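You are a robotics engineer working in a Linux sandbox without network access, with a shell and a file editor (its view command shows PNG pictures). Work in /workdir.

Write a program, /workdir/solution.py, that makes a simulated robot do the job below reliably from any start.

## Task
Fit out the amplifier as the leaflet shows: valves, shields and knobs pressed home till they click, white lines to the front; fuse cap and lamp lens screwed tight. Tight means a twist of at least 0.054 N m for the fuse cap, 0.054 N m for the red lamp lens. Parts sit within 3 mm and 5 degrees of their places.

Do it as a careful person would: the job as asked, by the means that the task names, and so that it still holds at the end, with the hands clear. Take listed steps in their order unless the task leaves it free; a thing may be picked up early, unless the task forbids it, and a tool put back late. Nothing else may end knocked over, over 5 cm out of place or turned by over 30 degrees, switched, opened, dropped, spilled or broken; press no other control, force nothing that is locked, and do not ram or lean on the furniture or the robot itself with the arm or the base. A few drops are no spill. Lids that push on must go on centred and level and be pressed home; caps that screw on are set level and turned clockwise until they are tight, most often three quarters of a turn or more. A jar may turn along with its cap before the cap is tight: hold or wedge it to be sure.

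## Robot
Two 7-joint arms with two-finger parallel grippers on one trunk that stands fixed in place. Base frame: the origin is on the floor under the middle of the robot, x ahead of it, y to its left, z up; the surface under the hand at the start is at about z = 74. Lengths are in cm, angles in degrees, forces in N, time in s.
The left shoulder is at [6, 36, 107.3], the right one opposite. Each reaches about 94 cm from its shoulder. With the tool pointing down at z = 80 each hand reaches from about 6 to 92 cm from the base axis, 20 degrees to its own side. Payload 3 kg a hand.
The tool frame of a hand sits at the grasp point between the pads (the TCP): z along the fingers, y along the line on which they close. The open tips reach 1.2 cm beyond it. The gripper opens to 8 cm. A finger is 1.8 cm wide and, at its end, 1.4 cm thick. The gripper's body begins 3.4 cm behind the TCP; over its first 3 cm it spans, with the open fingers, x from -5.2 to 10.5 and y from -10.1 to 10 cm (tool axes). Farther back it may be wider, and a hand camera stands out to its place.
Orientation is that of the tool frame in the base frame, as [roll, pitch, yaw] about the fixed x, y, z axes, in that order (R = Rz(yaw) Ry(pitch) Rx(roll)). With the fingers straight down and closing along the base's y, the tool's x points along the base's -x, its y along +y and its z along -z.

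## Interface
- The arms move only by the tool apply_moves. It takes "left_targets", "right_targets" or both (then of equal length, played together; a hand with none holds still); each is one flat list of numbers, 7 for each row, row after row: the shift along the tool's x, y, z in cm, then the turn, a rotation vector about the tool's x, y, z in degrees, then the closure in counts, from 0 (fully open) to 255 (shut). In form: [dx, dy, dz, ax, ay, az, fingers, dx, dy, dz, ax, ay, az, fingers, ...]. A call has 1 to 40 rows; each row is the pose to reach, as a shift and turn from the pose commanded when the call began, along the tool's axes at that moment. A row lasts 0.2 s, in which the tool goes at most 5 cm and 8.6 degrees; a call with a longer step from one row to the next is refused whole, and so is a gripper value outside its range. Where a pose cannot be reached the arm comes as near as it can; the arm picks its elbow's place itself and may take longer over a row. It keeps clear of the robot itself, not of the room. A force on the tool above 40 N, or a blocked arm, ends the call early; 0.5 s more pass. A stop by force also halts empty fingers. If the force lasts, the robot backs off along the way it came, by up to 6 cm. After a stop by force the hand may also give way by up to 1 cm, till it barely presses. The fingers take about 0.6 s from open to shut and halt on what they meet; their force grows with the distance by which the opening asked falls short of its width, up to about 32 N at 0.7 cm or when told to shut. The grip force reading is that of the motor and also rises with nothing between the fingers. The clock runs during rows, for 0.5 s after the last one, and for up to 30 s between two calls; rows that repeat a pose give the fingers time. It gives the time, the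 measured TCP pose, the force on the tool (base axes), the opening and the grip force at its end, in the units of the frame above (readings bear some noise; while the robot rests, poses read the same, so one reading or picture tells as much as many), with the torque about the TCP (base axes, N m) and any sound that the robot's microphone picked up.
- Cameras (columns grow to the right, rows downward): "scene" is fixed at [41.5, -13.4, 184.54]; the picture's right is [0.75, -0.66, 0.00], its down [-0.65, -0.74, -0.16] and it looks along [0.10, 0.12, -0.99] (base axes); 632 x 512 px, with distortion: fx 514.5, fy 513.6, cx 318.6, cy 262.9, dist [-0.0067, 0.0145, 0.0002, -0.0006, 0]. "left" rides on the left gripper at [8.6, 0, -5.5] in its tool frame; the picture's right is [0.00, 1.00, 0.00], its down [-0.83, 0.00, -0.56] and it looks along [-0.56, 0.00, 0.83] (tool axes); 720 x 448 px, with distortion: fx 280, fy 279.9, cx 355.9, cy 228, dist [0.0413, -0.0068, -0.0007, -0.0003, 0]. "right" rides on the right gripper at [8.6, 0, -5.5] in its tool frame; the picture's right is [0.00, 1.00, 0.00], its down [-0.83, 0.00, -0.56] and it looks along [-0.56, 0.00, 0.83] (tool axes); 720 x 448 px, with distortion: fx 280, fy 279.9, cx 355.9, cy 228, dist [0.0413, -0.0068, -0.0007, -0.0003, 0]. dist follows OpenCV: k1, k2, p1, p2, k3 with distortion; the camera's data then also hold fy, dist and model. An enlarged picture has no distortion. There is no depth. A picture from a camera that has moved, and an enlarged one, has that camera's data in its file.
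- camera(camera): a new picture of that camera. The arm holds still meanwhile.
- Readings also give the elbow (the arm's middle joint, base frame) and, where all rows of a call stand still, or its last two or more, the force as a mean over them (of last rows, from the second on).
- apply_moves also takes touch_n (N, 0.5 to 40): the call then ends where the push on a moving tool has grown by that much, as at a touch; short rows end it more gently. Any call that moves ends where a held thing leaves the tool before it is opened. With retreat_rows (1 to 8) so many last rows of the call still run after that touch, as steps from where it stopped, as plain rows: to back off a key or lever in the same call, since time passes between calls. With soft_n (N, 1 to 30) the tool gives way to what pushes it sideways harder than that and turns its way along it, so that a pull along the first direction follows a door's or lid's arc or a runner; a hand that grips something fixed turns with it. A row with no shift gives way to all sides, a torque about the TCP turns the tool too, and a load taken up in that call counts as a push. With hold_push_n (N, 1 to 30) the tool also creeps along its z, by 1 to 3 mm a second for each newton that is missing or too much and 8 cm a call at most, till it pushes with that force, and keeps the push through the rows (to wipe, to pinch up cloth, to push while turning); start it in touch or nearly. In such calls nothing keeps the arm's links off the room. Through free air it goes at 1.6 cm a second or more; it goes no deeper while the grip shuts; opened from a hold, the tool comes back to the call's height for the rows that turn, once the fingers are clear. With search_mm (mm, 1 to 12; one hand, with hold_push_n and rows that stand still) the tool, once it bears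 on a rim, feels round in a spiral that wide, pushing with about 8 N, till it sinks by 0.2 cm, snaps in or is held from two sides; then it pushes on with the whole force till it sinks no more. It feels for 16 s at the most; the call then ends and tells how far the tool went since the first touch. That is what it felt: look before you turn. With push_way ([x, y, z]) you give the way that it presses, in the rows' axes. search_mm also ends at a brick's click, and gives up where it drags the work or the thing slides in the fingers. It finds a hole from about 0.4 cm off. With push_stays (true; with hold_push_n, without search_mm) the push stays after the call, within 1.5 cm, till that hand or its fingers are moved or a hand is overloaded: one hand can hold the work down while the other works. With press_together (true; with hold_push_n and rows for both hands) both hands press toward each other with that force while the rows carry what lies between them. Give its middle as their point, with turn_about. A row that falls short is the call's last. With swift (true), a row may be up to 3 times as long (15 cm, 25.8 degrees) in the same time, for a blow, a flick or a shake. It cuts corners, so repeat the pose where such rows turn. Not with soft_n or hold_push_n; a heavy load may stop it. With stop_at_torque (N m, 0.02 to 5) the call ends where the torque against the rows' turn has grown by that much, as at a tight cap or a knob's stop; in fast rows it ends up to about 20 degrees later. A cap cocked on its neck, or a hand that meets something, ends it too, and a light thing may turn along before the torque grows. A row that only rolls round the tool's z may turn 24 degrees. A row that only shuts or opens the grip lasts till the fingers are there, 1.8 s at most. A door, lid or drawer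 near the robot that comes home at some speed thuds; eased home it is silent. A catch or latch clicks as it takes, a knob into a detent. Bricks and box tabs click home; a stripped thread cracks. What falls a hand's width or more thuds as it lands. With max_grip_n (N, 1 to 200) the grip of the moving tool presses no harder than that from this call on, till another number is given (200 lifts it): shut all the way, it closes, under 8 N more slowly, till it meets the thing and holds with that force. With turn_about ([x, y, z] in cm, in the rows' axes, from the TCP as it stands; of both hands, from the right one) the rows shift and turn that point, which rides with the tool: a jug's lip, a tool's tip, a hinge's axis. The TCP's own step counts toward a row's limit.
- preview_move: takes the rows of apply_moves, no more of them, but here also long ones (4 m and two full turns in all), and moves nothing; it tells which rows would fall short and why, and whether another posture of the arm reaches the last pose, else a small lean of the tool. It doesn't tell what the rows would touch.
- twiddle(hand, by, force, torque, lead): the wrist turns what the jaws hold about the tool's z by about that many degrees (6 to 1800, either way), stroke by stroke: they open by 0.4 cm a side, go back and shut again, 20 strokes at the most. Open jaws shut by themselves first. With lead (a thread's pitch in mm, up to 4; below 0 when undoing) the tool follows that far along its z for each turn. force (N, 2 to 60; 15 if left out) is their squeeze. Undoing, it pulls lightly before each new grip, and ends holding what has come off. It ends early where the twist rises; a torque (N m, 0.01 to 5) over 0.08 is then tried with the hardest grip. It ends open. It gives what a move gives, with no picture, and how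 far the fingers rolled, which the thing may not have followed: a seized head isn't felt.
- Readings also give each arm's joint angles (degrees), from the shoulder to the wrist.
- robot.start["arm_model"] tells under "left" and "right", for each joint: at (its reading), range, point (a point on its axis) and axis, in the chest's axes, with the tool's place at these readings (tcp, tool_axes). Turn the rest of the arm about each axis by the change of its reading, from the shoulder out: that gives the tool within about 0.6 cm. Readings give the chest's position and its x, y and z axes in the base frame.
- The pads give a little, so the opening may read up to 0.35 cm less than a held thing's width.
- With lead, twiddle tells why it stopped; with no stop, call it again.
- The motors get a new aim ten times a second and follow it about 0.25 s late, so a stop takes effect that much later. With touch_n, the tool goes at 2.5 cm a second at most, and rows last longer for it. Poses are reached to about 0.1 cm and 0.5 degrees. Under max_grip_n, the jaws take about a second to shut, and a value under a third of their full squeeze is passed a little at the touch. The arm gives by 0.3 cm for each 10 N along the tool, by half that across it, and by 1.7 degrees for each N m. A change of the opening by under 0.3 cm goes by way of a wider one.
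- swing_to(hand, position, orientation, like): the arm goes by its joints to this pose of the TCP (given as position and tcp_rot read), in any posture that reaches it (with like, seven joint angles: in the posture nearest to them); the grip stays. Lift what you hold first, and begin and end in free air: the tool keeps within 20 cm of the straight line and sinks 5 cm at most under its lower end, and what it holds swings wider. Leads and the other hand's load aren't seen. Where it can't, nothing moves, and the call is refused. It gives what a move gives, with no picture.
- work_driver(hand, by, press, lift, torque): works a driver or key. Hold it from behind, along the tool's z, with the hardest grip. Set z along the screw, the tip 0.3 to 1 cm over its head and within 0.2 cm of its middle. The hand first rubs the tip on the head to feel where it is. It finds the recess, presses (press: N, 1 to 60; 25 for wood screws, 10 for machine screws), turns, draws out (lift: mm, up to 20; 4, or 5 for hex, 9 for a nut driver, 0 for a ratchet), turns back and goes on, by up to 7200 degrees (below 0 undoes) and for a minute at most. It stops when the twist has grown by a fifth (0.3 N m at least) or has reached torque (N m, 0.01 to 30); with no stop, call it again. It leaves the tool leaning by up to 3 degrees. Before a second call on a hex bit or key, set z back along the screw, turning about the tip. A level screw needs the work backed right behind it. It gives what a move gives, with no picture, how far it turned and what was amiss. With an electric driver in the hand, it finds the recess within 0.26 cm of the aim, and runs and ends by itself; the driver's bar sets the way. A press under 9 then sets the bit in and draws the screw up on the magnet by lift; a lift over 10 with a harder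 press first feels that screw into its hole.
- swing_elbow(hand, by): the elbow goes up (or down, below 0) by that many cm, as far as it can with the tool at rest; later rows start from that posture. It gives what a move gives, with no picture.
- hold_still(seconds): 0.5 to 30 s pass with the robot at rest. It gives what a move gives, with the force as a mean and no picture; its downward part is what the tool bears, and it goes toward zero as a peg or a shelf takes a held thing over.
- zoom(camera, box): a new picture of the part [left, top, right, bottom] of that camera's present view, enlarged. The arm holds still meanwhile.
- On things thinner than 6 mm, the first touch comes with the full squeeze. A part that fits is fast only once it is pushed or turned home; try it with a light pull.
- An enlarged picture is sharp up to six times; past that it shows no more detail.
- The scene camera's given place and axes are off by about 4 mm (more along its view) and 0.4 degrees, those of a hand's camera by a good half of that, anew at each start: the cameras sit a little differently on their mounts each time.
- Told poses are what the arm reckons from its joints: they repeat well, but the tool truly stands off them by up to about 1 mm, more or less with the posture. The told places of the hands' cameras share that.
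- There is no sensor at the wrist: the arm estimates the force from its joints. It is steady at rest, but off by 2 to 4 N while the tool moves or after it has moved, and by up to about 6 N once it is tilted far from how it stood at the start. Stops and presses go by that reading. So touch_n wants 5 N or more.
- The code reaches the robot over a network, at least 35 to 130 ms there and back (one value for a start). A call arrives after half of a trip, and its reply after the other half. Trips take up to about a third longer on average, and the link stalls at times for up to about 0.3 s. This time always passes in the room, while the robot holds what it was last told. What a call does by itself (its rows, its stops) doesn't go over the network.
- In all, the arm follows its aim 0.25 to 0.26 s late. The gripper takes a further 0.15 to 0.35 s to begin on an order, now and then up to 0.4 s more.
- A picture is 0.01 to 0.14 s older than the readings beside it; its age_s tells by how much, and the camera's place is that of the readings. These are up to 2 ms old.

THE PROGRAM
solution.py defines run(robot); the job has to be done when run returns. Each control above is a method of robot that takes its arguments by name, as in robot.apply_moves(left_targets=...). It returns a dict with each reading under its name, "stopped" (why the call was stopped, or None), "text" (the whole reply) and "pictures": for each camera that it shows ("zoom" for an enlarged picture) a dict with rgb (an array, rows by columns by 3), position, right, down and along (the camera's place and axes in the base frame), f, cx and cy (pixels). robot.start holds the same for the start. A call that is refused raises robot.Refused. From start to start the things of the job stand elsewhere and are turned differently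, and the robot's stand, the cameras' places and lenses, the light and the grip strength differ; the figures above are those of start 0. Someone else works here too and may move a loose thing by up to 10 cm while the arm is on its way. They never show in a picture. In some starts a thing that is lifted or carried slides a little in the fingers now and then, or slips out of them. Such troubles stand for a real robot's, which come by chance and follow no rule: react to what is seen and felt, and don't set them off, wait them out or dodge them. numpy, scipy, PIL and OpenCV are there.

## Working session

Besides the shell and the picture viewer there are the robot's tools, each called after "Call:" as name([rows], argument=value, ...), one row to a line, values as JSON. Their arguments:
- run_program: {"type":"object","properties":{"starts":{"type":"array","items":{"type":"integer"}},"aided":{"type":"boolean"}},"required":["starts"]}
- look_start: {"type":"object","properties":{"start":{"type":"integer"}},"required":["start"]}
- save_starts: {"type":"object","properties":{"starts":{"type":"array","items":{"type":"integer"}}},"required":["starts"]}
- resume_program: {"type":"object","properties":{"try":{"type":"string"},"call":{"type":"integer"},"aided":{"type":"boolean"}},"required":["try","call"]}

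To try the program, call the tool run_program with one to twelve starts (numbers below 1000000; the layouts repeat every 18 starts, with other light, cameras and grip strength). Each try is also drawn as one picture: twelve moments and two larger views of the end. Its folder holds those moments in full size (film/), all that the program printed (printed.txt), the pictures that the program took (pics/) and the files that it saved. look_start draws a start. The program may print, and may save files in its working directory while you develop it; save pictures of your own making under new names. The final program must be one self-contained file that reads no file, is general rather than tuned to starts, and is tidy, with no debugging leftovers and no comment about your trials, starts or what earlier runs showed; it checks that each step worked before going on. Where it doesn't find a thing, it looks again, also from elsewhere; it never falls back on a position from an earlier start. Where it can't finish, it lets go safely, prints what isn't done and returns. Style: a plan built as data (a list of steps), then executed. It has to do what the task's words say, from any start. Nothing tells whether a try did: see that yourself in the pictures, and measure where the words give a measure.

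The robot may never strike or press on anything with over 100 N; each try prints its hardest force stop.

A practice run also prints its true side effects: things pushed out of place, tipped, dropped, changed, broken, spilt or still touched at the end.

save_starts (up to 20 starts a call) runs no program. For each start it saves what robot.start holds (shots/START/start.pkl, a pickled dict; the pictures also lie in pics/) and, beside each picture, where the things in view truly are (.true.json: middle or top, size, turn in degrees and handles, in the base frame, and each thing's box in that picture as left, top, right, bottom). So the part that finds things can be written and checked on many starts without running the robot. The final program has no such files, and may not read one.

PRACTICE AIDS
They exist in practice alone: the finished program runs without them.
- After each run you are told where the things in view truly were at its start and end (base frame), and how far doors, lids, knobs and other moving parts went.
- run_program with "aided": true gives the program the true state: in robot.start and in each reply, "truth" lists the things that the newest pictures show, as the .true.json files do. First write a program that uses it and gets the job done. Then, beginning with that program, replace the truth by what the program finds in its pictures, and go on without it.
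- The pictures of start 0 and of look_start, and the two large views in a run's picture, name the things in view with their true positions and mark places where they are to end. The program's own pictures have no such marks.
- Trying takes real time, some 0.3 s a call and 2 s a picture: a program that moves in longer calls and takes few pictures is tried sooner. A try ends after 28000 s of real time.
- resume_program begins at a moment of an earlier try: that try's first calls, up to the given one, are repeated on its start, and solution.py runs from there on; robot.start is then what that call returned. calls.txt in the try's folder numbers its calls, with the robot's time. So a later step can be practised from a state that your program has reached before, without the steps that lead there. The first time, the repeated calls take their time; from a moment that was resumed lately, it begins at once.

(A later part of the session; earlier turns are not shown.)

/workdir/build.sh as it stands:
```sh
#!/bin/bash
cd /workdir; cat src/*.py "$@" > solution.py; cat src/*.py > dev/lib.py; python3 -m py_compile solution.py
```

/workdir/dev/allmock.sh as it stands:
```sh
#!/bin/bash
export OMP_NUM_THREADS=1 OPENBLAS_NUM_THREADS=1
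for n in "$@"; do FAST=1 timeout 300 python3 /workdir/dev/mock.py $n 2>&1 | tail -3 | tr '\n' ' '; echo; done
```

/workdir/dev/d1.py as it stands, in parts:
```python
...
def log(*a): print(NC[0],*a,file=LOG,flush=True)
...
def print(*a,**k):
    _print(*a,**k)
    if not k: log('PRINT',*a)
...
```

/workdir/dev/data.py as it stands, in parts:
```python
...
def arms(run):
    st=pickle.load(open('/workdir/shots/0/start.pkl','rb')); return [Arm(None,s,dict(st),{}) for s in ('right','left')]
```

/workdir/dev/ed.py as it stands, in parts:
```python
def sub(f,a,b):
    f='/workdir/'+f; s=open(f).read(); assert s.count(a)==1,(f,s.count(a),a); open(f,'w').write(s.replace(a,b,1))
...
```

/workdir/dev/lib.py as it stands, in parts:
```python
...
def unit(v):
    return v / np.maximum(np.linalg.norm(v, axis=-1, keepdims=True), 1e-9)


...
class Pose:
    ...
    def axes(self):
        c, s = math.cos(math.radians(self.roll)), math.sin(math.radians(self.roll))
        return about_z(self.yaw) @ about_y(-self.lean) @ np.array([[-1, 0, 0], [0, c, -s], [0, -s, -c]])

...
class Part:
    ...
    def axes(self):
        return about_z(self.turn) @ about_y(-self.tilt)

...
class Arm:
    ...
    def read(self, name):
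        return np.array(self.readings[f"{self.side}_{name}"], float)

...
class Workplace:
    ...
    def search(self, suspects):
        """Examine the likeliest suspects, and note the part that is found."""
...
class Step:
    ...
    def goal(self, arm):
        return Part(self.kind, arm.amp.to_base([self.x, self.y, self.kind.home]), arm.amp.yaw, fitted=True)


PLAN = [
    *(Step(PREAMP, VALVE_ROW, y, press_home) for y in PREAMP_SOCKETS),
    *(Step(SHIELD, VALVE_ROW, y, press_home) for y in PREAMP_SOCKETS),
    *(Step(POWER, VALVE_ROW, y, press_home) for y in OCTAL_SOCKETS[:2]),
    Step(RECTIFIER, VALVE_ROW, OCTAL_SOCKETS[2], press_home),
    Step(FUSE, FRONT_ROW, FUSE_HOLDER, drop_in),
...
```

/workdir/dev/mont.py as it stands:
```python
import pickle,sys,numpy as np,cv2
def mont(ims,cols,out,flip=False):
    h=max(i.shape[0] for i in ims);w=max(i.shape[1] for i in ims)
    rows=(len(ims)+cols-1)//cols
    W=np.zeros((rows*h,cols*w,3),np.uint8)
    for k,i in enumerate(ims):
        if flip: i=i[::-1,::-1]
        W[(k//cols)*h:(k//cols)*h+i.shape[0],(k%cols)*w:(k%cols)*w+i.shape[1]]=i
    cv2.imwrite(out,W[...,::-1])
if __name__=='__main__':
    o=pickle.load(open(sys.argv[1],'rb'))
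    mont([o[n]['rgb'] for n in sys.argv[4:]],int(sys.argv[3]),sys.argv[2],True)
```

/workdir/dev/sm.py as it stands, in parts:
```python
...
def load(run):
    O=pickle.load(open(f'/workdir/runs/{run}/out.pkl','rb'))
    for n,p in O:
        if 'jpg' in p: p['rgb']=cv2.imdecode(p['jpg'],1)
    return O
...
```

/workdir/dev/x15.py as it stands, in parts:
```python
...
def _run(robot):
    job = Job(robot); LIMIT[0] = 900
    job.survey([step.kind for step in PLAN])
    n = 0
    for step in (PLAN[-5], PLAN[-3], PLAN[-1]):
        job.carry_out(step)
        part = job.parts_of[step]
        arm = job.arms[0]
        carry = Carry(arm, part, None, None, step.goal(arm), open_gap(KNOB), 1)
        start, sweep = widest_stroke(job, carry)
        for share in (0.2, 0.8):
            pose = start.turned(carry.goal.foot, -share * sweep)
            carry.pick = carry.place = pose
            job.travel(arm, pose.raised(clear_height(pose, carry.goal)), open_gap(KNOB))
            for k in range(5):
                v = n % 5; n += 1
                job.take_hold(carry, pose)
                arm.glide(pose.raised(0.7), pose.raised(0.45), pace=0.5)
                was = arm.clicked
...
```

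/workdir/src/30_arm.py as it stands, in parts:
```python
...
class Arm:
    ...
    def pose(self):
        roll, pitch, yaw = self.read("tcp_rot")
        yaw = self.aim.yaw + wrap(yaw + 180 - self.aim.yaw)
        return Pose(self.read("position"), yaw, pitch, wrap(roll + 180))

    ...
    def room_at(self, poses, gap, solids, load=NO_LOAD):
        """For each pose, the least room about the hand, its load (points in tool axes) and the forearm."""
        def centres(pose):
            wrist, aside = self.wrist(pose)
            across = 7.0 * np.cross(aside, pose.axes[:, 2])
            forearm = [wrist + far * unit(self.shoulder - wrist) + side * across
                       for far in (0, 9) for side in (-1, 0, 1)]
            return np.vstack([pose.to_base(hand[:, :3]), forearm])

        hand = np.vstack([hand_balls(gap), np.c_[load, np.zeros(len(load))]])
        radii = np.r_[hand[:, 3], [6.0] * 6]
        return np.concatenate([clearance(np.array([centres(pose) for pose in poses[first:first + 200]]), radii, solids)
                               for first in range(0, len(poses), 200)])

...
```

```bash
cd /workdir && grep EXP runs/032_start60/log.txt | sort -k3,3 -s
```

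```text
132 EXP 0 0 1 1 1 [-0.01  0.05  0.45] sunk -0.01
275 EXP 0 0 1 1 1 [ 0.03 -0.01  0.49] sunk -0.07
434 EXP 0 0 1 1 1 [0.01 0.02 0.38] sunk -0.04
505 EXP 0 0 1 1 1 [ 0.01 -0.01  0.45] sunk -0.12
629 EXP 0 0 1 1 1 [-0.03  0.03  0.51] sunk -0.05
705 EXP 0 0 1 1 1 [-0.01 -0.05  0.53] sunk -0.02
149 EXP 1 0 1 1 1 [-0.02  0.05  0.18] sunk -0.11
213 EXP 1 0 1 1 1 [ 0.04 -0.02  0.2 ] sunk 0.05
444 EXP 1 0 1 1 1 [ 0.02 -0.01  0.15] sunk -0.07
517 EXP 1 0 1 1 1 [0.02 0.02 0.14] sunk -0.02
646 EXP 1 0 1 1 1 [-0.05  0.05  0.12] sunk -0.21
722 EXP 1 0 1 1 1 [-0.01  0.01  0.1 ] sunk -0.17
167 EXP 2 0 1 1 1 [ 0.   -0.    0.24] sunk 0.04
226 EXP 2 0 1 1 1 [ 0.01 -0.01  0.16] sunk -0.10
390 EXP 2 0 1 1 0 [0.02 0.03 0.14] sunk -0.11
534 EXP 2 0 1 1 1 [0.   0.03 0.14] sunk -0.06
664 EXP 2 0 1 1 1 [0.03 0.01 0.12] sunk -0.14
733 EXP 2 0 1 1 1 [-0.01  0.03  0.14] sunk -0.11
180 EXP 3 0 1 1 1 [0.02 0.03 0.3 ] sunk 0.00
237 EXP 3 0 1 1 1 [0.02 0.01 0.31] sunk -0.01
401 EXP 3 0 1 1 1 [0.02 0.02 0.27] sunk -0.03
465 EXP 3 0 1 1 1 [0.   0.03 0.22] sunk -0.08
682 EXP 3 0 1 1 1 [ 0.01 -0.    0.28] sunk -0.02
744 EXP 3 0 1 1 1 [0.01 0.02 0.28] sunk -0.03
193 EXP 4 0 1 1 1 [0.01 0.03 0.45] sunk 0.00
255 EXP 4 0 1 1 1 [0.05 0.01 0.3 ] sunk 0.00
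415 EXP 4 0 1 1 1 [-0.08  0.07  0.58] sunk -0.03
485 EXP 4 0 1 1 1 [0.01 0.03 0.41] sunk -0.04
609 EXP 4 0 1 1 1 [-0.05  0.04  0.47] sunk 0.01
757 EXP 4 0 1 1 1 [-0.01  0.02  0.43] sunk -0.03
```

```bash
cd /workdir && sed -i 's/for step in (PLAN\[-5\], PLAN\[-3\], PLAN\[-1\]):/for step in (PLAN[-1], PLAN[-2], PLAN[-3]):/' dev/x15.py && sed -i 's/^        for share in (0.2, 0.8):/        for share in (0.2, 0.8) if start else ():/' dev/x15.py && python3 - <<'E'
import re
p='/workdir/dev/x15.py'; s=open(p).read()
s=s.replace("    n = 0\n","    n = 0\n    job.room.parts += [st.goal(job.arms[0]) for st in PLAN[:12]]\n",1)
open(p,'w').write(s)
E
./build.sh dev/d1.py dev/x15.py && export OMP_NUM_THREADS=1 && FAST=1 timeout 200 python3 dev/mock.py 9 2>&1 | tail -3; grep -c EXP /tmp/mock9/log.txt
```

```text
9 clock 703 {'swings': 3, 'wall': 31.9, 'over': {}} MB 234
30
```

Call:
run_program(starts=[63,62], aided=true)

```text
start 63: the program ran to its end; ended at 1196 s after 884 calls; force stops 0; side effects: none; picture: runs/033_start63/film.png
truly, at the start (base frame, cm): fuse middle [57.9, 43.3, 75.9], turned -119.0 degrees; small preamp valve middle [61.6, 41.3, 77.7], turned -119.0 degrees; valve shield middle [77.6, -11.8, 76.9], turned -127.0 degrees; small preamp valve middle [67.7, 37.9, 77.7], turned -119.0 degrees; valve shield middle [77.6, -17.6, 76.9], turned -78.0 degrees; small preamp valve middle [73.9, 34.6, 77.7], turned -119.0 degrees; valve shield middle [78.1, -29.8, 76.9], turned -97.0 degrees; black power valve middle [69.5, 43.8, 79.5], turned -119.0 degrees; black power valve middle [75.7, 40.4, 79.5], turned -119.0 degrees; red rectifier valve middle [63.4, 47.1, 78.7], turned -119.0 degrees; cream knob middle [47.2, -8.7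, 74.8], turned -77.0 degrees; cream knob middle [56.0, -14.7, 74.8], turned -118.0 degrees; cream knob middle [71.5, -21.7, 74.8], turned -54.0 degrees; cream knob middle [69.6, -11.2, 74.8], turned -149.0 degrees; cream knob middle [65.3, -25.0, 74.8], turned -119.0 degrees; fuse cap middle [47.2, -1.4, 75.0], turned 68.0 degrees
truly, at the end (base frame, cm): small preamp valve middle [61.6, 41.3, 77.7], turned -119.0 degrees; valve shield middle [77.6, -11.8, 76.9], turned -127.0 degrees; small preamp valve middle [67.7, 37.9, 77.7], turned -119.0 degrees; valve shield middle [77.6, -17.6, 76.9], turned -78.0 degrees; small preamp valve middle [73.9, 34.6, 77.7], turned -119.0 degrees; valve shield middle [78.1, -29.8, 76.9], turned -97.0 degrees; black power valve middle [69.5, 43.8, 79.5], turned -119.0 degrees; black power valve middle [75.7, 40.4, 79.5], turned -119.0 degrees; red rectifier valve middle [63.4, 47.1, 78.7], turned -119.0 degrees; cream knob middle [59.1, 8.9, 80.7], turned -90.0 degrees; cream knob middle [56.0, -14.7, 74.8], turned -118.0 degrees; cream knob middle [71.5, -21.7, 74.8], turned -54.0 degrees; cream knob middle [59.1, 13.6, 80.7], turned -92.0 degrees; cream knob middle [59.1, 4.2, 80.7], turned -89.0 degrees; fuse cap middle [47.2, -1.4, 75.0], turned 68.0 degrees; red lamp lens middle [45.8, -24.2, 75.0], turned 82.0 degrees
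Trouble with the knob: the fingers did not close on it.

start 62: the program ran to its end; ended at 1004 s after 824 calls; force stops 0; side effects: none; picture: runs/033_start62/film.png
truly, at the start (base frame, cm): fuse middle [62.8, 34.9, 75.9], turned -91.0 degrees; small preamp valve middle [67.0, 34.9, 77.7], turned -91.0 degrees; valve shield middle [79.2, -15.0, 76.9], turned -59.0 degrees; small preamp valve middle [74.0, 34.8, 77.7], turned -91.0 degrees; valve shield middle [88.7, -20.2, 76.9], turned -114.0 degrees; small preamp valve middle [81.0, 34.7, 77.7], turned -91.0 degrees; valve shield middle [79.1, -30.8, 76.9], turned -86.0 degrees; black power valve middle [72.9, 40.8, 79.5], turned -91.0 degrees; black power valve middle [79.9, 40.7, 79.5], turned -91.0 degrees; red rectifier valve middle [65.9, 40.9, 78.7], turned -91.0 degrees; cream knob middle [69.3, -12.5, 74.8], turned -67.0 degrees; cream knob middle [50.0, -12.7, 74.8], turned 121.0 degrees; cream knob middle [57.6, -25.2, 74.8], turned -80.0 degrees; cream knob middle [60.1, -14.3, 74.8], turned -97.0 degrees; cream knob middle [79.2, -23.3, 74.8], turned 108.0 degrees; fuse cap middle [88.1, -27.1, 75.0], turned -54.0 degrees
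truly, at the end (base frame, cm): fuse middle [62.8, 34.9, 75.9], turned -91.0 degrees; small preamp valve middle [67.0, 34.9, 77.7], turned -91.0 degrees; valve shield middle [79.2, -15.0, 76.9], turned -59.0 degrees; small preamp valve middle [74.0, 34.8, 77.7], turned -91.0 degrees; valve shield middle [88.7, -20.2, 76.9], turned -114.0 degrees; small preamp valve middle [81.0, 34.7, 77.7], turned -91.0 degrees; valve shield middle [79.1, -30.8, 76.9], turned -86.0 degrees; black power valve middle [72.9, 40.8, 79.5], turned -91.0 degrees; black power valve middle [79.9, 40.7, 79.5], turned -91.0 degrees; red rectifier valve middle [65.9, 40.9, 78.7], turned -91.0 degrees; cream knob middle [69.3, -12.5, 74.8], turned -67.0 degrees; cream knob middle [59.1, 8.9, 80.7], turned -90.0 degrees; cream knob middle [59.1, 4.2, 80.7], turned -95.0 degrees; cream knob middle [60.1, -14.3, 74.8], turned -97.0 degrees; cream knob middle [59.1, 13.6, 80.7], turned -91.0 degrees; fuse cap middle [88.1, -27.1, 75.0], turned -54.0 degrees
```

```bash
cd /workdir; for s in 63 62; do grep EXP runs/033_start$s/log.txt | sort -k3,3 -s | awk '{k=$3; r[k]=r[k]" "$4$5$6$7} END{for(k in r) print k, r[k]}' | sort; done; grep -v "EXP\|snap\|pop\|SWING\|joints" runs/033_start63/log.txt | sed -E 's/np.float64\((-?[0-9]+\.[0-9]{0,2})[0-9]*\)/\1/g; s/ +/ /g' | cut -c1-190 | head -60
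```

```text
0  0100 0111 0111 0111 0111 0111
1  0111 0111 0111 0111 0111 0111
2  0111 0100 0111 0111 0111 0111
3  0110 0110 0111 0110 0111 0111
4  0110 0111 0111 0110 0111 0111
0  0100 0111 0100 0100 0111 0111
1  0111 0110 0111 0110 0111 0111
2  0111 0110 0100 0111 0111 0111
3  0111 0111 0111 0111 0111 0111
4  0110 0110 0111 0111 0111 0111
74 right Frame(origin=array([65.96, 9.02, 74.04]), yaw=0.15) [-0.25 -0.04 -0.26 0.02 -0. -0.06]
74 left Frame(origin=array([66.04, 9.15, 74.05]), yaw=0.61) [ 0.03 -0.16 0.08 -0.3 0.19 -0.36]
74 Frame(origin=array([61.37, 41.51, 74. ]), yaw=-28.20) Frame(origin=array([84.31, 3.28, 74. ]), yaw=-2.0) Frame(origin=array([65.4 , 69.15, 74.05]), yaw=0.61)
74 PARTS eld[ 78. -29.8]/0 eld[ 77.6 -11.8]/0 eld[ 77.6 -17.6]/0 nob[47.2 -8.8]/12 nob[ 69.5 -11.3]/-70 nob[ 71.4 -21.8]/20 nob[ 65.3 -25. ]/-18 nob[ 55.8 -14.8]/-41 cap[47.2 -1.4]/0 ens[ 46
74 FETCH knob right m2.1 [ 71.45 -21.8 74. ] turn 20 yaw 10>-10 lean 15 roll 0 open 3.0 tilt 0>0 -> [59.07 4.2 79.94] t=132
79 REPLAN 3.04 0.0 [ -3. 42. 17. 98. -17. 42. 12.]
79 FETCH knob right m2.1 [ 65.3 -24.95 74. ] turn -18 yaw -28>-10 lean 15 roll 0 open 3.0 tilt 0>0 -> [59.07 4.2 79.94] t=166
93 gap 1.95 36.3 [ 18. 39. -8. 118. -26. 15. 76.]
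104 T hover inhand [ 0.05 0.03 -0.82] dyaw 10 tilt 0 | vs [0.03 0. ] foot 8.4 turn 0
126 push True -0.06[1 -2 4]* -0.06[1 -2 7] -0.06[-1 -3 9] end -0.06
127 ease [0.02 0. 0.63] [-0. -4. 10.] [ 3. -1. -0.]
133 TURN -0.500000000000004 True [([59.1, 4.2, 80.7], 0, 0)]
309 FETCH knob right m2.0 [47.15 -8.75 74. ] turn 12 yaw 202>190 lean -5 roll 0 open 3.0 tilt 0>0 -> [59.06 8.9 79.94] t=413
326 gap 1.97 36.0 [ 16. 30. 12. 137. -34. 10. -144.]
337 T hover inhand [-0.06 0.05 -0.71] dyaw 170 tilt 0 | vs [0.04 0. ] foot 8.4 turn 0
358 push True 0.07[-0 -1 4] -0.04[-2 -2 6]* -0.04[-2 -3 9] -0.04[-3 -4 11] end -0.04
359 ease [0.03 0.02 0.5 ] [-4. -3. 10.] [-1. -1. 4.]
366 TURN -4.07153844720794e-15 False [([59.1, 8.9, 80.7], 0, 0)]
387 push True -0.04[3 2 3]* -0.05[1 2 4] -0.05[1 1 6] end -0.05
388 ease [0.04 0.01 0.45] [1. 0. 6.] [ 0. -0. 2.]
395 TURN 0.4999999999999967 True [([59.1, 8.9, 80.7], 0, 0)]
558 FETCH knob right m1.8 [ 69.5 -11.3 74. ] turn -70 yaw 127>-26 lean 17 roll 5 open 8.0 tilt 0>0 -> [ 44.28 -13.08 74.05] t=698
562 REPLAN 7.97 0.1 [ 4. 40. 17. 104. -12. 34. -100.]
562 FETCH knob right m1.8 [ 69.59 -11.22 74. ] turn -60 yaw 128>-27 lean 17 roll 5 open 8.0 tilt 0>0 -> [ 44.28 -13.08 74.05] t=724
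584 RAISE the fingers did not close on it
584 PRINT Trouble with the knob: the fingers did not close on it.
628 AGAIN 49 [Frame(origin=array([65.96, 9.02, 74.04]), yaw=0.15), Frame(origin=array([66.04, 9.15, 74.05]), yaw=0.61)] Frame(origin=array([61.37, 41.51, 74. ]), yaw=-28.20)
629 ELBOW 38.9
641 EXAMINE 54 knob[ 69.58 -11.22 74.8 ] turn -60 tilt 0 => 0.07 knob[67.78 -9.5 74.46] turn 446 tilt 108 []
656 EXAMINE 59 knob[ 65.3 -18.5 74.8] turn 0 tilt 0 => 1.05 knob[ 65.38 -18.5 74.8 ] turn -43 tilt 0 [([65.4, -18.5, 74.8], -47, 0)]
656 FETCH knob right m1.9 [ 65.38 -18.5 74. ] turn -43 yaw 147>190 lean 0 roll 0 open 3.0 tilt 0>0 -> [59.05 13.6 79.94] t=928
670 gap 1.97 36.0 [ 15. 41. 1. 109. -1. 29. -128.]
676 T hover inhand [-0.08 -0.02 -0.65] dyaw 170 tilt 0 | vs [0.05 0. ] foot 8.4 turn 0
697 push True -0.06[-2 -2 5]* -0.06[-1 -1 6] -0.06[-2 -3 10] end -0.06
698 ease [-0.04 0.04 0.48] [-2. -3. 10.] [1. 0. 2.]
705 TURN -4.07153844720794e-15 True [([59.1, 13.6, 80.7], 0, 0)]
884 MEM 377 CPU 82
```

```bash
cd /workdir && cp -r src /tmp/src_031 && mkdir -p /tmp/oldlogs && for n in $(seq 0 17); do cp /tmp/mock$n/log.txt /tmp/oldlogs/$n.txt; done; cd dev && python3 - <<'E'
from ed import *
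import inspect
print(inspect.getsource(sub))
E
cat mock.py | head -80
```

```text
def sub(f,a,b):
    f='/workdir/'+f; s=open(f).read(); assert s.count(a)==1,(f,s.count(a),a); open(f,'w').write(s.replace(a,b,1))

# kinematic smoke test of solution.py: mock.py LAYOUT [drop probability] [seed]
import sys,os,pickle,numpy as np,types
os.environ.setdefault('OMP_NUM_THREADS','1')
from scipy.spatial.transform import Rotation as Ro
n=int(sys.argv[1]); PD=float((sys.argv+[0])[2]); rng=np.random.default_rng(int(sys.argv[-1]) if len(sys.argv)>3 else n); os.makedirs(f'/tmp/mock{n}',exist_ok=True); os.chdir(f'/tmp/mock{n}')
sys.path[:0]=['/workdir','/workdir/dev']
import solution as S, world
r0=world.mkroom(n); K={k.name:k for k in vars(S).values() if isinstance(k,S.Kind)}
parts=[S.Part(K[p.kind.name],p.foot,p.turn) for p in r0.parts]; F=lambda f:S.Frame(np.array(f.origin),f.yaw)
TR=S.Room(F(r0.amp),F(r0.rack),F(r0.leaflet),F(r0.wall),parts)
def setpose(p,foot,A):
    z=A[:,2]; p.foot=foot; p.tilt=np.degrees(np.arccos(np.clip(z[2],-1,1))); p.turn=S.bearing(A[:,1])-90 if min(p.tilt,180-p.tilt)<2 else S.bearing(-z)
def fall(p):
    for _ in range(300):
        tilt=rng.choice([0,90,90,180]) if p.kind in S.LOOSE_KINDS else 90
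        q=p.moved(np.r_[rng.normal(size=2)*4,0],rng.uniform(0,360),tilt-p.tilt); q=q.resting(TR.floor(q.middle))
        pts=q.to_base(np.linspace([0,0,.3],[0,0,q.kind.height-.3],8))
        if min(s.distance(pts).min() for s in TR.solids(p))>(q.kind.radius-.02 if q.lying else .28) and (q.lying or min(s.distance(q.middle+[0,0,.5]) for s in TR.solids(p))>q.kind.radius): p.take_pose(q); break
    print('   [mock drop',p.kind.name,TR.amp.from_base(p.middle).round(1),round(p.turn),p.tilt,']')
class Bot:
    class Refused(Exception): pass
    def __init__(s):
        s.start=pickle.load(open(f"/workdir/shots/{os.environ.get('START',n)}/start.pkl",'rb')); s.r=dict(s.start); s.held={}; s.r['text']=''; s.shut={}
        s.start['truth']=[{'name':'valve shield','centre':next(p for p in parts if p.kind is S.SHIELD).foot}]
        s.P={h:np.array(s.r[h+'_position']) for h in('left','right')}; s.R={h:Ro.from_euler('xyz',s.r[h+'_tcp_rot'],degrees=True) for h in s.P}
    def apply_moves(s,left_targets=None,right_targets=None,**k):
        h='left' if left_targets else 'right'; T=np.reshape(left_targets or right_targets,(-1,7)); assert len(T)<=40; s.r['text']=''; s.r['stopped']=None
        D=np.vstack([np.zeros(7),T]); assert np.linalg.norm(np.diff(D[:,:3],axis=0),axis=1).max()<=5
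        Q=Ro.from_rotvec(D[:,3:6],degrees=True); assert np.degrees((Q[:-1].inv()*Q[1:]).magnitude()).max()<=8.6
        s.r[h+'_joint angles']=LK[h].follow(s.r[h+'_joint angles'],[types.SimpleNamespace(point=s.P[h]+s.R[h].apply(t[:3]),axes=(s.R[h]*q).as_matrix()) for t,q in zip(T,Q[1:])]); watch(h,s.r[h+'_joint angles']); s.r[h+'_joint angles']=s.r[h+'_joint angles'][-1]
        s.P[h]=s.P[h]+s.R[h].apply(T[-1,:3]); s.R[h]=s.R[h]*Q[-1]; gap=8*(1-T[-1,6]/255); P=s.P[h].copy(); f=0; e=s.R[h].as_euler('xyz',degrees=True); M=s.R[h].as_matrix()
        if gap>0.01:
            s.shut[h]=False
            if h in s.held:
                p=s.held.pop(h)[0]
                if p.shape()[:,2].min()>TR.floor(p.middle)+3: fall(p)
                elif TR.floor(p.middle)<75: p.take_pose(p.moved(0,0,90*round(p.tilt/90)-p.tilt).resting(74))
        elif not s.shut.get(h):
            s.shut[h]=True; d=lambda p:np.linalg.norm(p.to_base(np.linspace([0,0,0],[0,0,p.kind.height],9))-P,axis=1).min()-p.kind.radius
            p=min(parts,key=d)
            if d(p)<2.5: p.foot=p.foot-M[:,1]*((p.middle-P)@M[:,1]); s.held[h]=(p,(p.foot-P)@M,M.T@p.axes)
        if h in s.held:
            p,o,A=s.held[h]; gap=p.kind.height if abs(A[1,2])>.8 else 2*p.kind.radius; setpose(p,P+M@o,M@A)
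            on=any(np.hypot(*(TR.amp.from_base(p.foot)[:2]-(t.x,t.y)))<.8 for t in S.PLAN if t.kind is p.kind) and p.tilt<8
            floor=74+p.kind.home+.4*(p.kind in(S.CAP,S.LENS))-.5*(p.kind is S.FUSE) if on else 74; low=p.foot[2] if on else p.shape()[:,2].min()
            if low<floor:
                f=22*(floor-low); P[2]+=floor-low; p.foot=p.foot+[0,0,floor-low]
                if on and p.kind not in(S.CAP,S.LENS,S.FUSE): s.r['text']='heard: snap'
            if len(T)>12 and np.linalg.norm(T[-1,:3])>8 and rng.random()<PD:
                u=rng.choice([0,1,rng.random()]); s.P[h]=P=P-u*(P-s.r[h+'_position']); P[2]=max(P[2],92); s.P[h]=P.copy(); setpose(p,P+M@o,M@A); fall(p); del s.held[h]; gap=0; s.r['stopped']='slip'
        if 'stop_at_torque' in k and n%2 or k.get('touch_n')==8 and T[-1,2]<-.5: s.r['stopped']='torque'
        s.r.update({h+'_position':P,h+'_tcp_rot':e,h+'_finger_gap':gap,h+'_ft_force':[0,0,f],h+'_ft_torque':[0,0,.2*(gap<1.9)]}); s.r['clock']+=.6+.2*len(T); return dict(s.r)
    def hold_still(s,seconds): s.r['text']=''; s.r['clock']+=seconds; return dict(s.r)
    def swing_to(s,hand,like,**k): s.r[hand+'_joint angles']=like; ST['swings']+=1; return dict(s.r)
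    def camera(s,camera): return {'text':'','pictures':s.start['pictures']}
    def zoom(s,camera,box): return {'text':'','pictures':{'zoom':s.start['pictures'][camera]}}
def fake(name,f,times=1):
    real=getattr(S,name); cnt=[0]
    def g(*a,**k):
        cnt[0]+=1
        if cnt[0]<=times and 'FAST' not in os.environ:
            try: real(*a,**k)
            except S.Trouble: pass
        return f(*a,**k)
    setattr(S,name,g)
def near(k,pt,d,ok=lambda p:True): return min((p for p in parts if p.kind is k and np.hypot(*(p.middle-pt)[:2])<d and ok(p)),key=lambda p:np.linalg.norm(p.middle-pt),default=None)
fake('spot_amplifier',lambda *a:TR.amp); fake('calibrate',lambda *a:(TR.amp,np.zeros(6))); fake('spot_leaflet',lambda *a:TR.leaflet); fake('spot_wall',lambda *a:TR.wall)
fake('locate_rack',lambda *a:TR.rack); fake('spot_clutter',lambda *a:[]); fake('refit_amplifier',lambda *a:TR.amp)
fake('spot_parts',lambda v,k,s:[(1,p.foot) for p in parts if p.kind is k and p.foot[2]<75 and p.tilt<5 and all(q.distance(p.foot)>.4 for q in s)])
fake('fit_part',lambda v,k,pt,*a:(p:=near(k,pt,1.6,lambda p:p.tilt<5)) and S.Frame(p.foot,S.wrap(p.turn)))
fake('line_turn',lambda v,top:(S.wrap(min(parts,key=lambda p:np.linalg.norm(p.top-top)).turn),3))
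fake('strip_turn',lambda v,q:(p:=near(q.kind,q.foot,1)) and (S.wrap(p.turn) if abs(S.wrap(p.turn-v.hand.yaw))<60 else None))
fake('find_part',lambda v,g,r:(1.0,S.replace(p,tilt=round(p.tilt))) if (p:=near(g.kind,g.middle,3,r.admits)) else (.3,g))
fake('match',lambda v,g,r,reach:(1.0,S.replace(g,foot=p.foot)) if (p:=near(g.kind,g.middle,reach,lambda p:abs(p.tilt-g.tilt)<9)) else (.2,g),300)
fake('spot_changes',lambda b,a,k,r,e:[(.8,p.middle) for p in parts if not p.among(r.parts,1)])
b=Bot(); LK={h:S.Linkage(b.start['arm_model'][h],b.start['chest position']) for h in('left','right')}; ST=dict(swings=0,wall=99,over={})
def watch(h,Q):
    if h=='left': ST['wall']=round(min(ST['wall'],*[float(TR.wall.origin[1]-LK[h].lay_out(q)[0][3][1]) for q in Q]),1)
    o=np.maximum(Q-LK[h].high,LK[h].low-Q).max(0)
    if o.max()>0: k=h[0]+str(o.argmax()+1); ST['over'][k]=max(ST['over'].get(k,0),round(o.max())); hasattr(S,'log') and S.log('OVER',k,o.max())
```

```bash
cd /workdir/dev && python3 - <<'E'
from ed import *
sub('src/30_arm.py','''            across = 7.0 * np.cross(aside, pose.axes[:, 2])
            forearm = [wrist + far * unit(self.shoulder - wrist) + side * across
                       for far in (0, 9) for side in (-1, 0, 1)]''','''            across = np.cross(aside, pose.axes[:, 2])
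            forearm = [wrist + far * unit(self.shoulder - wrist) + side * across
                       for far in (0, 9) for side in (-9, -3, 3, 9)]''')
sub('src/30_arm.py','[6.0] * 6]','[6.0] * 8]')
E
cd .. && ./build.sh dev/d1.py && (dev/allmock.sh 0 6 8 13 2 4 10 12 16 > /tmp/m1.txt & dev/allmock.sh 11 14 9 1 3 5 7 15 17 > /tmp/m2.txt; wait); cat /tmp/m1.txt /tmp/m2.txt; for n in $(seq 0 17); do echo "$n: $(grep -c FETCH /tmp/oldlogs/$n.txt) -> $(grep -c FETCH /tmp/mock$n/log.txt)  minmerit $(grep -o ' m[0-9.]* ' /tmp/oldlogs/$n.txt | sort | head -2 | tr -d '\n') -> $(grep -o ' m[0-9.]* ' /tmp/mock$n/log.txt | sort | head -2| tr -d '\n')"; done
```

```text
All parts are fitted. 0 clock 1585 {'swings': 6, 'wall': 15.0, 'over': {}} MB 239 
All parts are fitted. 6 clock 1544 {'swings': 7, 'wall': 15.4, 'over': {}} MB 240 
All parts are fitted. 8 clock 1585 {'swings': 8, 'wall': 24.0, 'over': {'r7': 13}} MB 234 
All parts are fitted. 13 clock 1424 {'swings': 6, 'wall': 15.4, 'over': {}} MB 230 
All parts are fitted. 2 clock 1575 {'swings': 6, 'wall': 20.9, 'over': {}} MB 234 
All parts are fitted. 4 clock 1505 {'swings': 6, 'wall': 15.4, 'over': {}} MB 227 
All parts are fitted. 10 clock 1507 {'swings': 3, 'wall': 19.5, 'over': {}} MB 230 
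All parts are fitted. 12 clock 1487 {'swings': 6, 'wall': 28.1, 'over': {}} MB 234 
All parts are fitted. 16 clock 1521 {'swings': 4, 'wall': 14.1, 'over': {}} MB 230 
All parts are fitted. 11 clock 1392 {'swings': 5, 'wall': 16.1, 'over': {}} MB 240 
All parts are fitted. 14 clock 1503 {'swings': 4, 'wall': 17.7, 'over': {}} MB 230 
All parts are fitted. 9 clock 1357 {'swings': 4, 'wall': 24.1, 'over': {}} MB 234 
All parts are fitted. 1 clock 1369 {'swings': 4, 'wall': 16.0, 'over': {}} MB 230 
All parts are fitted. 3 clock 1296 {'swings': 5, 'wall': 21.6, 'over': {}} MB 231 
All parts are fitted. 5 clock 1337 {'swings': 8, 'wall': 20.8, 'over': {}} MB 234 
All parts are fitted. 7 clock 1311 {'swings': 4, 'wall': 14.4, 'over': {}} MB 231 
All parts are fitted. 15 clock 1345 {'swings': 5, 'wall': 15.4, 'over': {}} MB 230 
All parts are fitted. 17 clock 1310 {'swings': 5, 'wall': 15.4, 'over': {}} MB 230 
0: 21 -> 21  minmerit  m1.3  m1.6  ->  m1.3  m1.6 
1: 19 -> 19  minmerit  m1.3  m1.7  ->  m1.3  m1.7 
2: 20 -> 20  minmerit  m1.3  m1.3  ->  m1.3  m1.3 
3: 17 -> 17  minmerit  m1.3  m1.6  ->  m1.3  m1.6 
4: 3 -> 18  minmerit  m2.3  m2.3  ->  m1.3  m1.6 
5: 17 -> 17  minmerit  m1.3  m1.5  ->  m1.3  m1.5 
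6: 19 -> 19  minmerit  m1.3  m1.5  ->  m1.3  m1.5 
7: 18 -> 18  minmerit  m1.3  m1.8  ->  m1.3  m1.8 
8: 20 -> 20  minmerit  m1.3  m1.7  ->  m1.3  m1.7 
9: 4 -> 19  minmerit  m2.0  m2.0  ->  m1.3  m1.4 
10: 18 -> 18  minmerit  m1.3  m1.7  ->  m1.3  m1.7 
11: 21 -> 21  minmerit  m1.3  m1.7  ->  m1.3  m1.6 
12: 17 -> 17  minmerit  m1.3  m1.4  ->  m1.3  m1.4 
13: 22 -> 22  minmerit  m1.3  m1.3  ->  m1.3  m1.3 
14: 19 -> 19  minmerit  m1.2  m1.3  ->  m1.2  m1.3 
15: 19 -> 19  minmerit  m1.3  m1.7  ->  m1.3  m1.7 
16: 19 -> 19  minmerit  m1.3  m1.7  ->  m1.3  m1.7 
17: 18 -> 18  minmerit  m1.3  m1.8  ->  m1.3  m1.8 
```

```bash
cd /workdir && grep -c OVER /tmp/oldlogs/*.txt | grep -v ':0'; grep -B6 -A3 OVER /tmp/mock8/log.txt | sed -E 's/ +/ /g' | cut -c1-200 | head -50; grep "FETCH lamp\|FETCH fuse cap" /tmp/mock8/log.txt /tmp/oldlogs/8.txt | cut -c1-200
```

```text
/tmp/oldlogs/8.txt:5
1004 TURN -5.684341886080802e-14 True []
1004 FETCH knob right m2.2 [ 60.1 -14.3 74. ] turn -7 yaw 53>-0 lean 0 roll 0 open 3.0 tilt 0>0 -> [ 44. -33. 74.] t=1506
1011 gap 2.1 0.1 [ 33. 38. -10. 117. 15. 26. -41.]
1021 push False 0.00[0 0 7] end 0.00
1023 FETCH knob right m1.8 [ 44. -33. 74.] turn -60 yaw -65>-5 lean 15 roll 0 open 3.0 tilt 0>0 -> [59.1 4.2 79.9] t=1530
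1025 SWING r [ 32. 16. -20. 156. 32. 10. -19.] [ 8. -33. 0. 159. -0. 55. 8.] 4s strain 0.0
1028 OVER r7 8.27814431021676
1029 OVER r7 13.401342695547413
1031 OVER r7 13.413067426812376
1032 gap 2.1 0.1 [ 26. 23. -25. 152. -64. 5. 132.]
1032 OVER r7 12.810425530331202
1033 OVER r7 3.487118952949814
1035 SWING r [ 23. 15. -21. 155. -58. 10. 124.] [ 8. -33. 0. 159. -0. 55. 8.] 5s strain 0.0
1037 joints [ 28. 35. 10. 108. -32. 30. 68.]
1056 ! ['heard: snap']
/tmp/mock8/log.txt:411 FETCH fuse cap right m1.7 [ 88.1 -27.1  74. ] turn 0 yaw 5>35 lean 25 roll 0 open 2.7 tilt 0>0 -> [59.1 -5.2 81.2] t=568
/tmp/mock8/log.txt:539 FETCH lamp lens right m1.3 [ 83.8 -15.4  74. ] turn 0 yaw 40>5 lean 30 roll 0 open 2.6 tilt 0>0 -> [59.1 -0.5 80. ] t=845
/tmp/oldlogs/8.txt:408 FETCH fuse cap right m1.7 [ 88.1 -27.1  74. ] turn 0 yaw 5>35 lean 25 roll 0 open 2.7 tilt 0>0 -> [59.1 -5.2 81.2] t=564
/tmp/oldlogs/8.txt:536 FETCH lamp lens right m1.3 [ 83.8 -15.4  74. ] turn 0 yaw 195>185 lean -30 roll 0 open 2.6 tilt 0>0 -> [59.1 -0.5 80. ] t=841
```

```bash
cd /workdir && grep -A3 "FETCH knob" runs/031_start62/log.txt | grep "FETCH\|gap" | sed -E 's/ +/ /g' | cut -c1-150; python3 - <<'E'
import re,glob,numpy as np,pickle
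st=pickle.load(open('/workdir/shots/0/start.pkl','rb'))
print(st['arm_model']['right']['range'],st['arm_model']['left']['range'])
rows=[]
for f in sorted(glob.glob('/workdir/runs/03[01]_*/log.txt')):
    side=None
    for l in open(f):
        if 'FETCH' in l: side='right' if ' right ' in l else 'left'; last=l
        m=re.search(r'(gap .*|joints )\[(.*)\]',l)
        if m:
            q=np.array(m.group(2).split(),float); lo,hi=np.array(st['arm_model'][side]['range']).T
            mar=np.minimum(q-lo,hi-q)
            if mar.min()<8 or q[5]<4: print(f[14:25],l.split()[0],side,q,'j',mar.argmin()+1,round(mar.min()))
E
```

```text
864 FETCH knob left m1.8 [ 60.05 -14.45 74. ] turn -16 yaw -66>-50 lean 0 roll 0 open 3.0 tilt 0>0 -> [59.12 23.01 79.92] t=1330
870 FETCH knob right m2.3 [ 49.85 -12.8 74. ] turn -154 yaw 196>-0 lean 0 roll 0 open 3.0 tilt 0>0 -> [43.97 -7.97 74.02] t=1355
880 gap 1.98 30.3 [ 24. 29. 3. 135. -5. 16. -170.]
893 FETCH knob left m1.3 [43.97 -7.97 74.02] turn 10 yaw -35>-45 lean 0 roll 0 open 3.0 tilt 0>0 -> [59.12 23.01 79.92] t=1411
910 gap 1.92 31.1 [ 39. 38. 9. 118. -13. 25. 25.]
975 FETCH knob right m2.2 [ 79.1 -23.3 74. ] turn -168 yaw 187>-0 lean -5 roll 0 open 3.0 tilt 0>0 -> [43.97 -7.97 74.02] t=1512
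991 gap 1.95 30.5 [ 7. 58. 4. 79. -4. 39. -182.]
1004 FETCH knob left m1.3 [43.97 -7.97 74.02] turn 5 yaw -175>-180 lean 0 roll 0 open 3.0 tilt 0>0 -> [59.12 18.31 79.92] t=1569
1022 gap 1.92 30.9 [ 41. 37. 7. 118. -11. 25. -119.]
1060 FETCH knob right m2.0 [ 57.5 -25.4 74. ] turn -3 yaw 187>190 lean 0 roll 0 open 3.0 tilt 0>0 -> [59.12 13.57 79.9 ] t=1649
1076 gap 1.98 31.1 [ 18. 32. -5. 130. 9. 19. -194.]
1145 FETCH knob right m2.2 [ 69.35 -12.5 74. ] turn 24 yaw 78>100 lean 10 roll 0 open 3.0 tilt 0>0 -> [ 43.94 -25.97 74.02] t=1772
1159 gap 1.95 31.0 [ 32. 48. -13. 98. 34. 33. -80.]
1171 FETCH knob right m1.9 [ 43.94 -25.97 74.02] turn 45 yaw 60>15 lean 5 roll 0 open 3.0 tilt 0>0 -> [59.11 8.87 79.9 ] t=1813
1185 gap 1.98 30.7 [ 14. 22. 7. 154. 39. 1. -81.]
1247 FETCH knob right m2.3 [ 60.14 -14.38 74. ] turn -4 yaw 56>-0 lean 0 roll 0 open 3.0 tilt 0>0 -> [ 43.94 -25.97 74.02] t=1897
1261 gap 1.98 31.0 [ 28. 38. -6. 117. 8. 26. -33.]
1341 FETCH knob right m2.3 [ 56.15 -17.38 74. ] turn -21 yaw -46>-0 lean 0 roll 0 open 3.0 tilt 0>0 -> [ 43.94 -25.97 74.02] t=2093
1357 gap 2.02 30.9 [ 23. 32. -2. 128. 4. 19. 65.]
1369 FETCH knob right m1.8 [ 43.94 -25.97 74.02] turn 25 yaw 10>-15 lean 5 roll 0 open 3.0 tilt 0>0 -> [59.1 4.17 79.9 ] t=2141
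1383 gap 1.98 30.4 [ 16. 22. -2. 157. -4. -4. 9.]
[[-164.0, 164.0], [-99.0, 99.0], [-164.0, 164.0], [6.0, 174.0], [-164.0, 164.0], [-33.0, 179.0], [-209.0, 119.0]] [[-164.0, 164.0], [-99.0, 99.0], [-164.0, 164.0], [6.0, 174.0], [-164.0, 164.0], [-33.0, 179.0], [-209.0, 119.0]]
030_start48 1225 right [ 32.  32. -10. 138.  17.  -4.  10.] j 6 29
030_start49 689 right [ 60.  31. -22. 144.  17.  -3.  36.] j 4 30
030_start49 828 right [ 32.  30. -42. 154. -19.   1. 103.] j 7 16
030_start49 1370 right [-16.  22.   9. 156.  20.  -2. -50.] j 4 18
030_start49 1470 right [-35.  24.  25. 157.  21.  -6. -71.] j 4 17
030_start50 598 right [  1.  22.  23. 135.  33.   2. -57.] j 6 35
030_start50 694 right [ 39.  33. -34. 143. -25.   1.  90.] j 7 29
030_start51 1124 right [ -0.  26.   7. 150.   5.  -5. -21.] j 4 24
030_start51 1241 right [ 18.  24. -26. 156. -31.  -3.  95.] j 4 18
030_start52 1302 right [-10.  21.   8. 158.  -3.  -3. -32.] j 4 16
030_start52 1384 right [  5.  22.   4. 155.  43.  -3. -39.] j 4 19
030_start53 1091 right [  -4.   22.   12.  150.   75.    2. -119.] j 4 24
030_start54 285 left [ 41.  33.  -9. 109. -79.  28. 119.] j 7 0
030_start54 1374 right [-26.  46.  41. 128.  38.  -6. -92.] j 6 27
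030_start55 655 right [ 18.  32. -13. 139.   9.  -4.  19.] j 6 29
030_start55 1142 right [  0.  21.   7. 154.  47.   2. -98.] j 4 20
030_start55 1258 right [ -7.  22.   3. 158. -13.  -4. -10.] j 4 16
030_start56 568 right [ 54.  32. -17. 142.  20.  -4.  21.] j 6 29
030_start57 228 right [  8.  53.  -5.  93. -33.  -2.  39.] j 6 31
030_start57 702 right [ 64.  39. -31. 119.  37.   2.   1.] j 6 35
030_start57 890 right [ 20.  29.  -1. 142.  11.  -1.  -8.] j 4 32
031_start58 1094 right [ -10.   32.   26.  137.   54.    3. -106.] j 6 36
031_start60 574 right [ 28.  30. -21. 144.  -3.  -3.  49.] j 4 30
031_start60 1100 right [ 34.  29. -13. 143.   6.   1.  32.] j 4 31
031_start60 1195 right [ 46.  27. -36. 158.  -1.  -2.  85.] j 4 16
031_start61 675 right [  6.  43.  -4. 114.  25.   2. -21.] j 6 35
031_start62 326 right [10. 67.  0. 71. -3.  2.  3.] j 2 32
031_start62 582 right [ 21.  26.   8. 130.  -8.   1.   0.] j 6 34
031_start62 1185 right [ 14.  22.   7. 154.  39.   1. -81.] j 4 20
031_start62 1383 right [ 16.  22.  -2. 157.  -4.  -4.   9.] j 4 17
031_start63 274 right [  4.  48.  -2. 102. -28.   0.  31.] j 6 33
031_start63 1291 right [ 28.  23.  -1. 152.  42.  -0. -39.] j 4 22
031_start64 718 right [  43.   34.  -19.  118.  -40.    2. -116.] j 6 35
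031_start65 617 right [-39.  27.  30. 149.  35.   0. -98.] j 4 25
031_start65 1220 right [ -6.  22.  11. 156.  31.  -2. -70.] j 4 18
031_start65 1302 right [ -3.  22.  -3. 157. -24.  -4.  19.] j 4 17
```

```bash
cd /workdir/dev && python3 - <<'E'
import pickle
out=pickle.load(open('../runs/031_start58/out.pkl','rb'))
print([(i,t) for i,(t,o) in enumerate(out) if 'power' in t])
E
cat sm.py
```

```text
[(39, 'pre power 359'), (40, 'hover power 375'), (41, 'line power 406'), (42, 'line power 437'), (43, 'pre power 440'), (44, 'hover power 462'), (84, 'hover power 781'), (85, 'line power 808'), (86, 'line power 837')]
# montage of snaps: sm.py cols scale RUN:idx,idx|RUN:name ...
import sys,pickle,cv2,numpy as np
from mont import mont
def load(run):
    O=pickle.load(open(f'/workdir/runs/{run}/out.pkl','rb'))
    for n,p in O:
        if 'jpg' in p: p['rgb']=cv2.imdecode(p['jpg'],1)
    return O
if __name__=='__main__':
    s=float(sys.argv[2]); ims=[]
    for a in sys.argv[3:]:
        run,sel=a.split(':'); O=load(run.replace('_','_start'))
        I=[int(i) for i in sel.split(',')] if sel[-1].isdigit() else [i for i,o in enumerate(O) if any(w in o[0] for w in sel.split(','))]
        for i in I:
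            im=O[i][1]['rgb'][::-1,::-1].astype(float); im=np.clip(im/np.percentile(im,85)*150,0,255).astype(np.uint8)
            im=cv2.resize(im,(int(720*s),int(448*s)),interpolation=cv2.INTER_AREA); cv2.putText(im,f'{run} {i} {O[i][0]}',(3,14),0,.45,(0,255,0),1); ims.append(im)
    mont(ims,int(sys.argv[1]),'/workdir/v/a.png')
```

```bash
cd /workdir/dev && python3 sm.py 3 0.6 031_58:40,43,44
```

```text
(no output)
```

View /workdir/v/a.png

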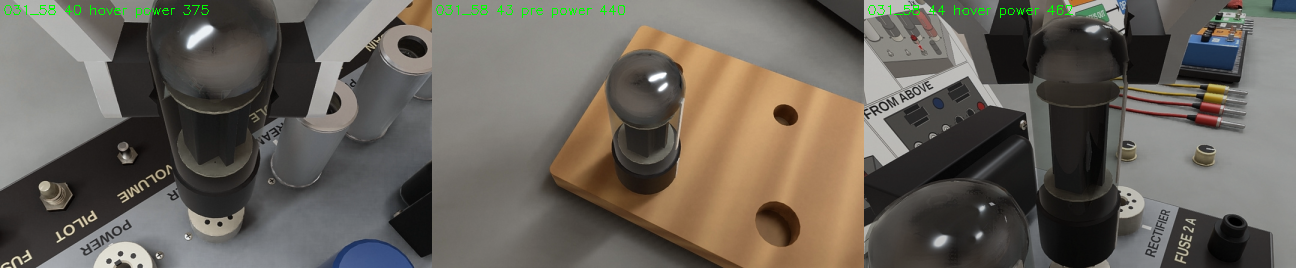

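```bash
cd /workdir && python3 - <<'E'
import re,glob,numpy as np,collections
R=collections.defaultdict(list)
for f in sorted(glob.glob('/workdir/runs/03[01]_*/log.txt')+glob.glob('/workdir/runs/027_*/log.txt')):
    cur=None
    for l in open(f):
        if 'FETCH' in l:
            cur=None
            m=re.search(r'FETCH (power valve|rectifier|preamp valve) (\w+) m.*lean (-?\d+) .*tilt 0>0 -> \[.* (7\d\.\d*) *\]',l)
            if m and float(m.group(4))>79: cur=dict(run=f[14:25],kind=m.group(1),lean=int(m.group(3)),n=0,gap=None,end=None,turn=None); R[m.group(1),cur['lean']].append(cur)
        elif cur:
            if ' gap ' in l: cur['gap']=float(l.split()[2])
            if ' push ' in l and cur['turn'] is None: cur['n']+=1; cur['end']=float(l.split()[-1])
            if 'TURN' in l and cur['turn'] is None: cur['turn']=l.split()[2][:4]
for k in sorted(R):
    v=[c for c in R[k] if c['end'] is not None]
    if v: print(k,len(R[k]),len(v),'gap %.2f'%np.median([c['gap'] for c in v]),'end %.2f'%np.median([c['end'] for c in v]),[(c['run'][-2:],c['n'],c['end'],c['turn']) for c in v if c['n']>1 or abs(c['end'])>.3])
E
```

```text
('power valve', -15) 3 3 gap 2.90 end 0.01 []
('power valve', -10) 1 1 gap 2.88 end -0.02 []
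('power valve', 0) 40 40 gap 2.92 end 0.01 [('41', 3, 0.03, '-0.6'), ('43', 1, 2.01, '-6.6'), ('48', 2, -0.08, '-0.1'), ('59', 3, -0.03, '0.29'), ('59', 3, 0.02, '0.51')]
('power valve', 5) 1 1 gap 2.90 end 0.06 []
('power valve', 10) 3 3 gap 2.90 end 0.05 [('46', 2, 0.92, '-0.6')]
('power valve', 20) 2 2 gap 2.77 end 1.12 [('58', 17, 2.18, None)]
('preamp valve', -25) 1 1 gap 2.00 end -0.11 []
('preamp valve', -15) 2 2 gap 2.04 end -0.04 []
('preamp valve', -10) 42 42 gap 2.04 end -0.01 [('41', 3, 0.0, '1.32'), ('59', 3, -0.01, '1.92'), ('65', 3, 0.05, '2.21')]
('preamp valve', -5) 3 3 gap 2.06 end -0.02 []
('preamp valve', 0) 25 24 gap 2.06 end -0.01 [('59', 3, -0.0, '-1.0')]
('preamp valve', 10) 2 2 gap 2.02 end -0.02 []
('rectifier', -5) 1 1 gap 2.93 end -0.01 []
('rectifier', 0) 4 4 gap 2.90 end -0.04 []
('rectifier', 5) 4 4 gap 2.88 end -0.03 [('59', 3, 0.05, '0.91')]
('rectifier', 10) 14 14 gap 2.81 end 0.01 []
('rectifier', 15) 2 2 gap 2.81 end 0.03 []
```

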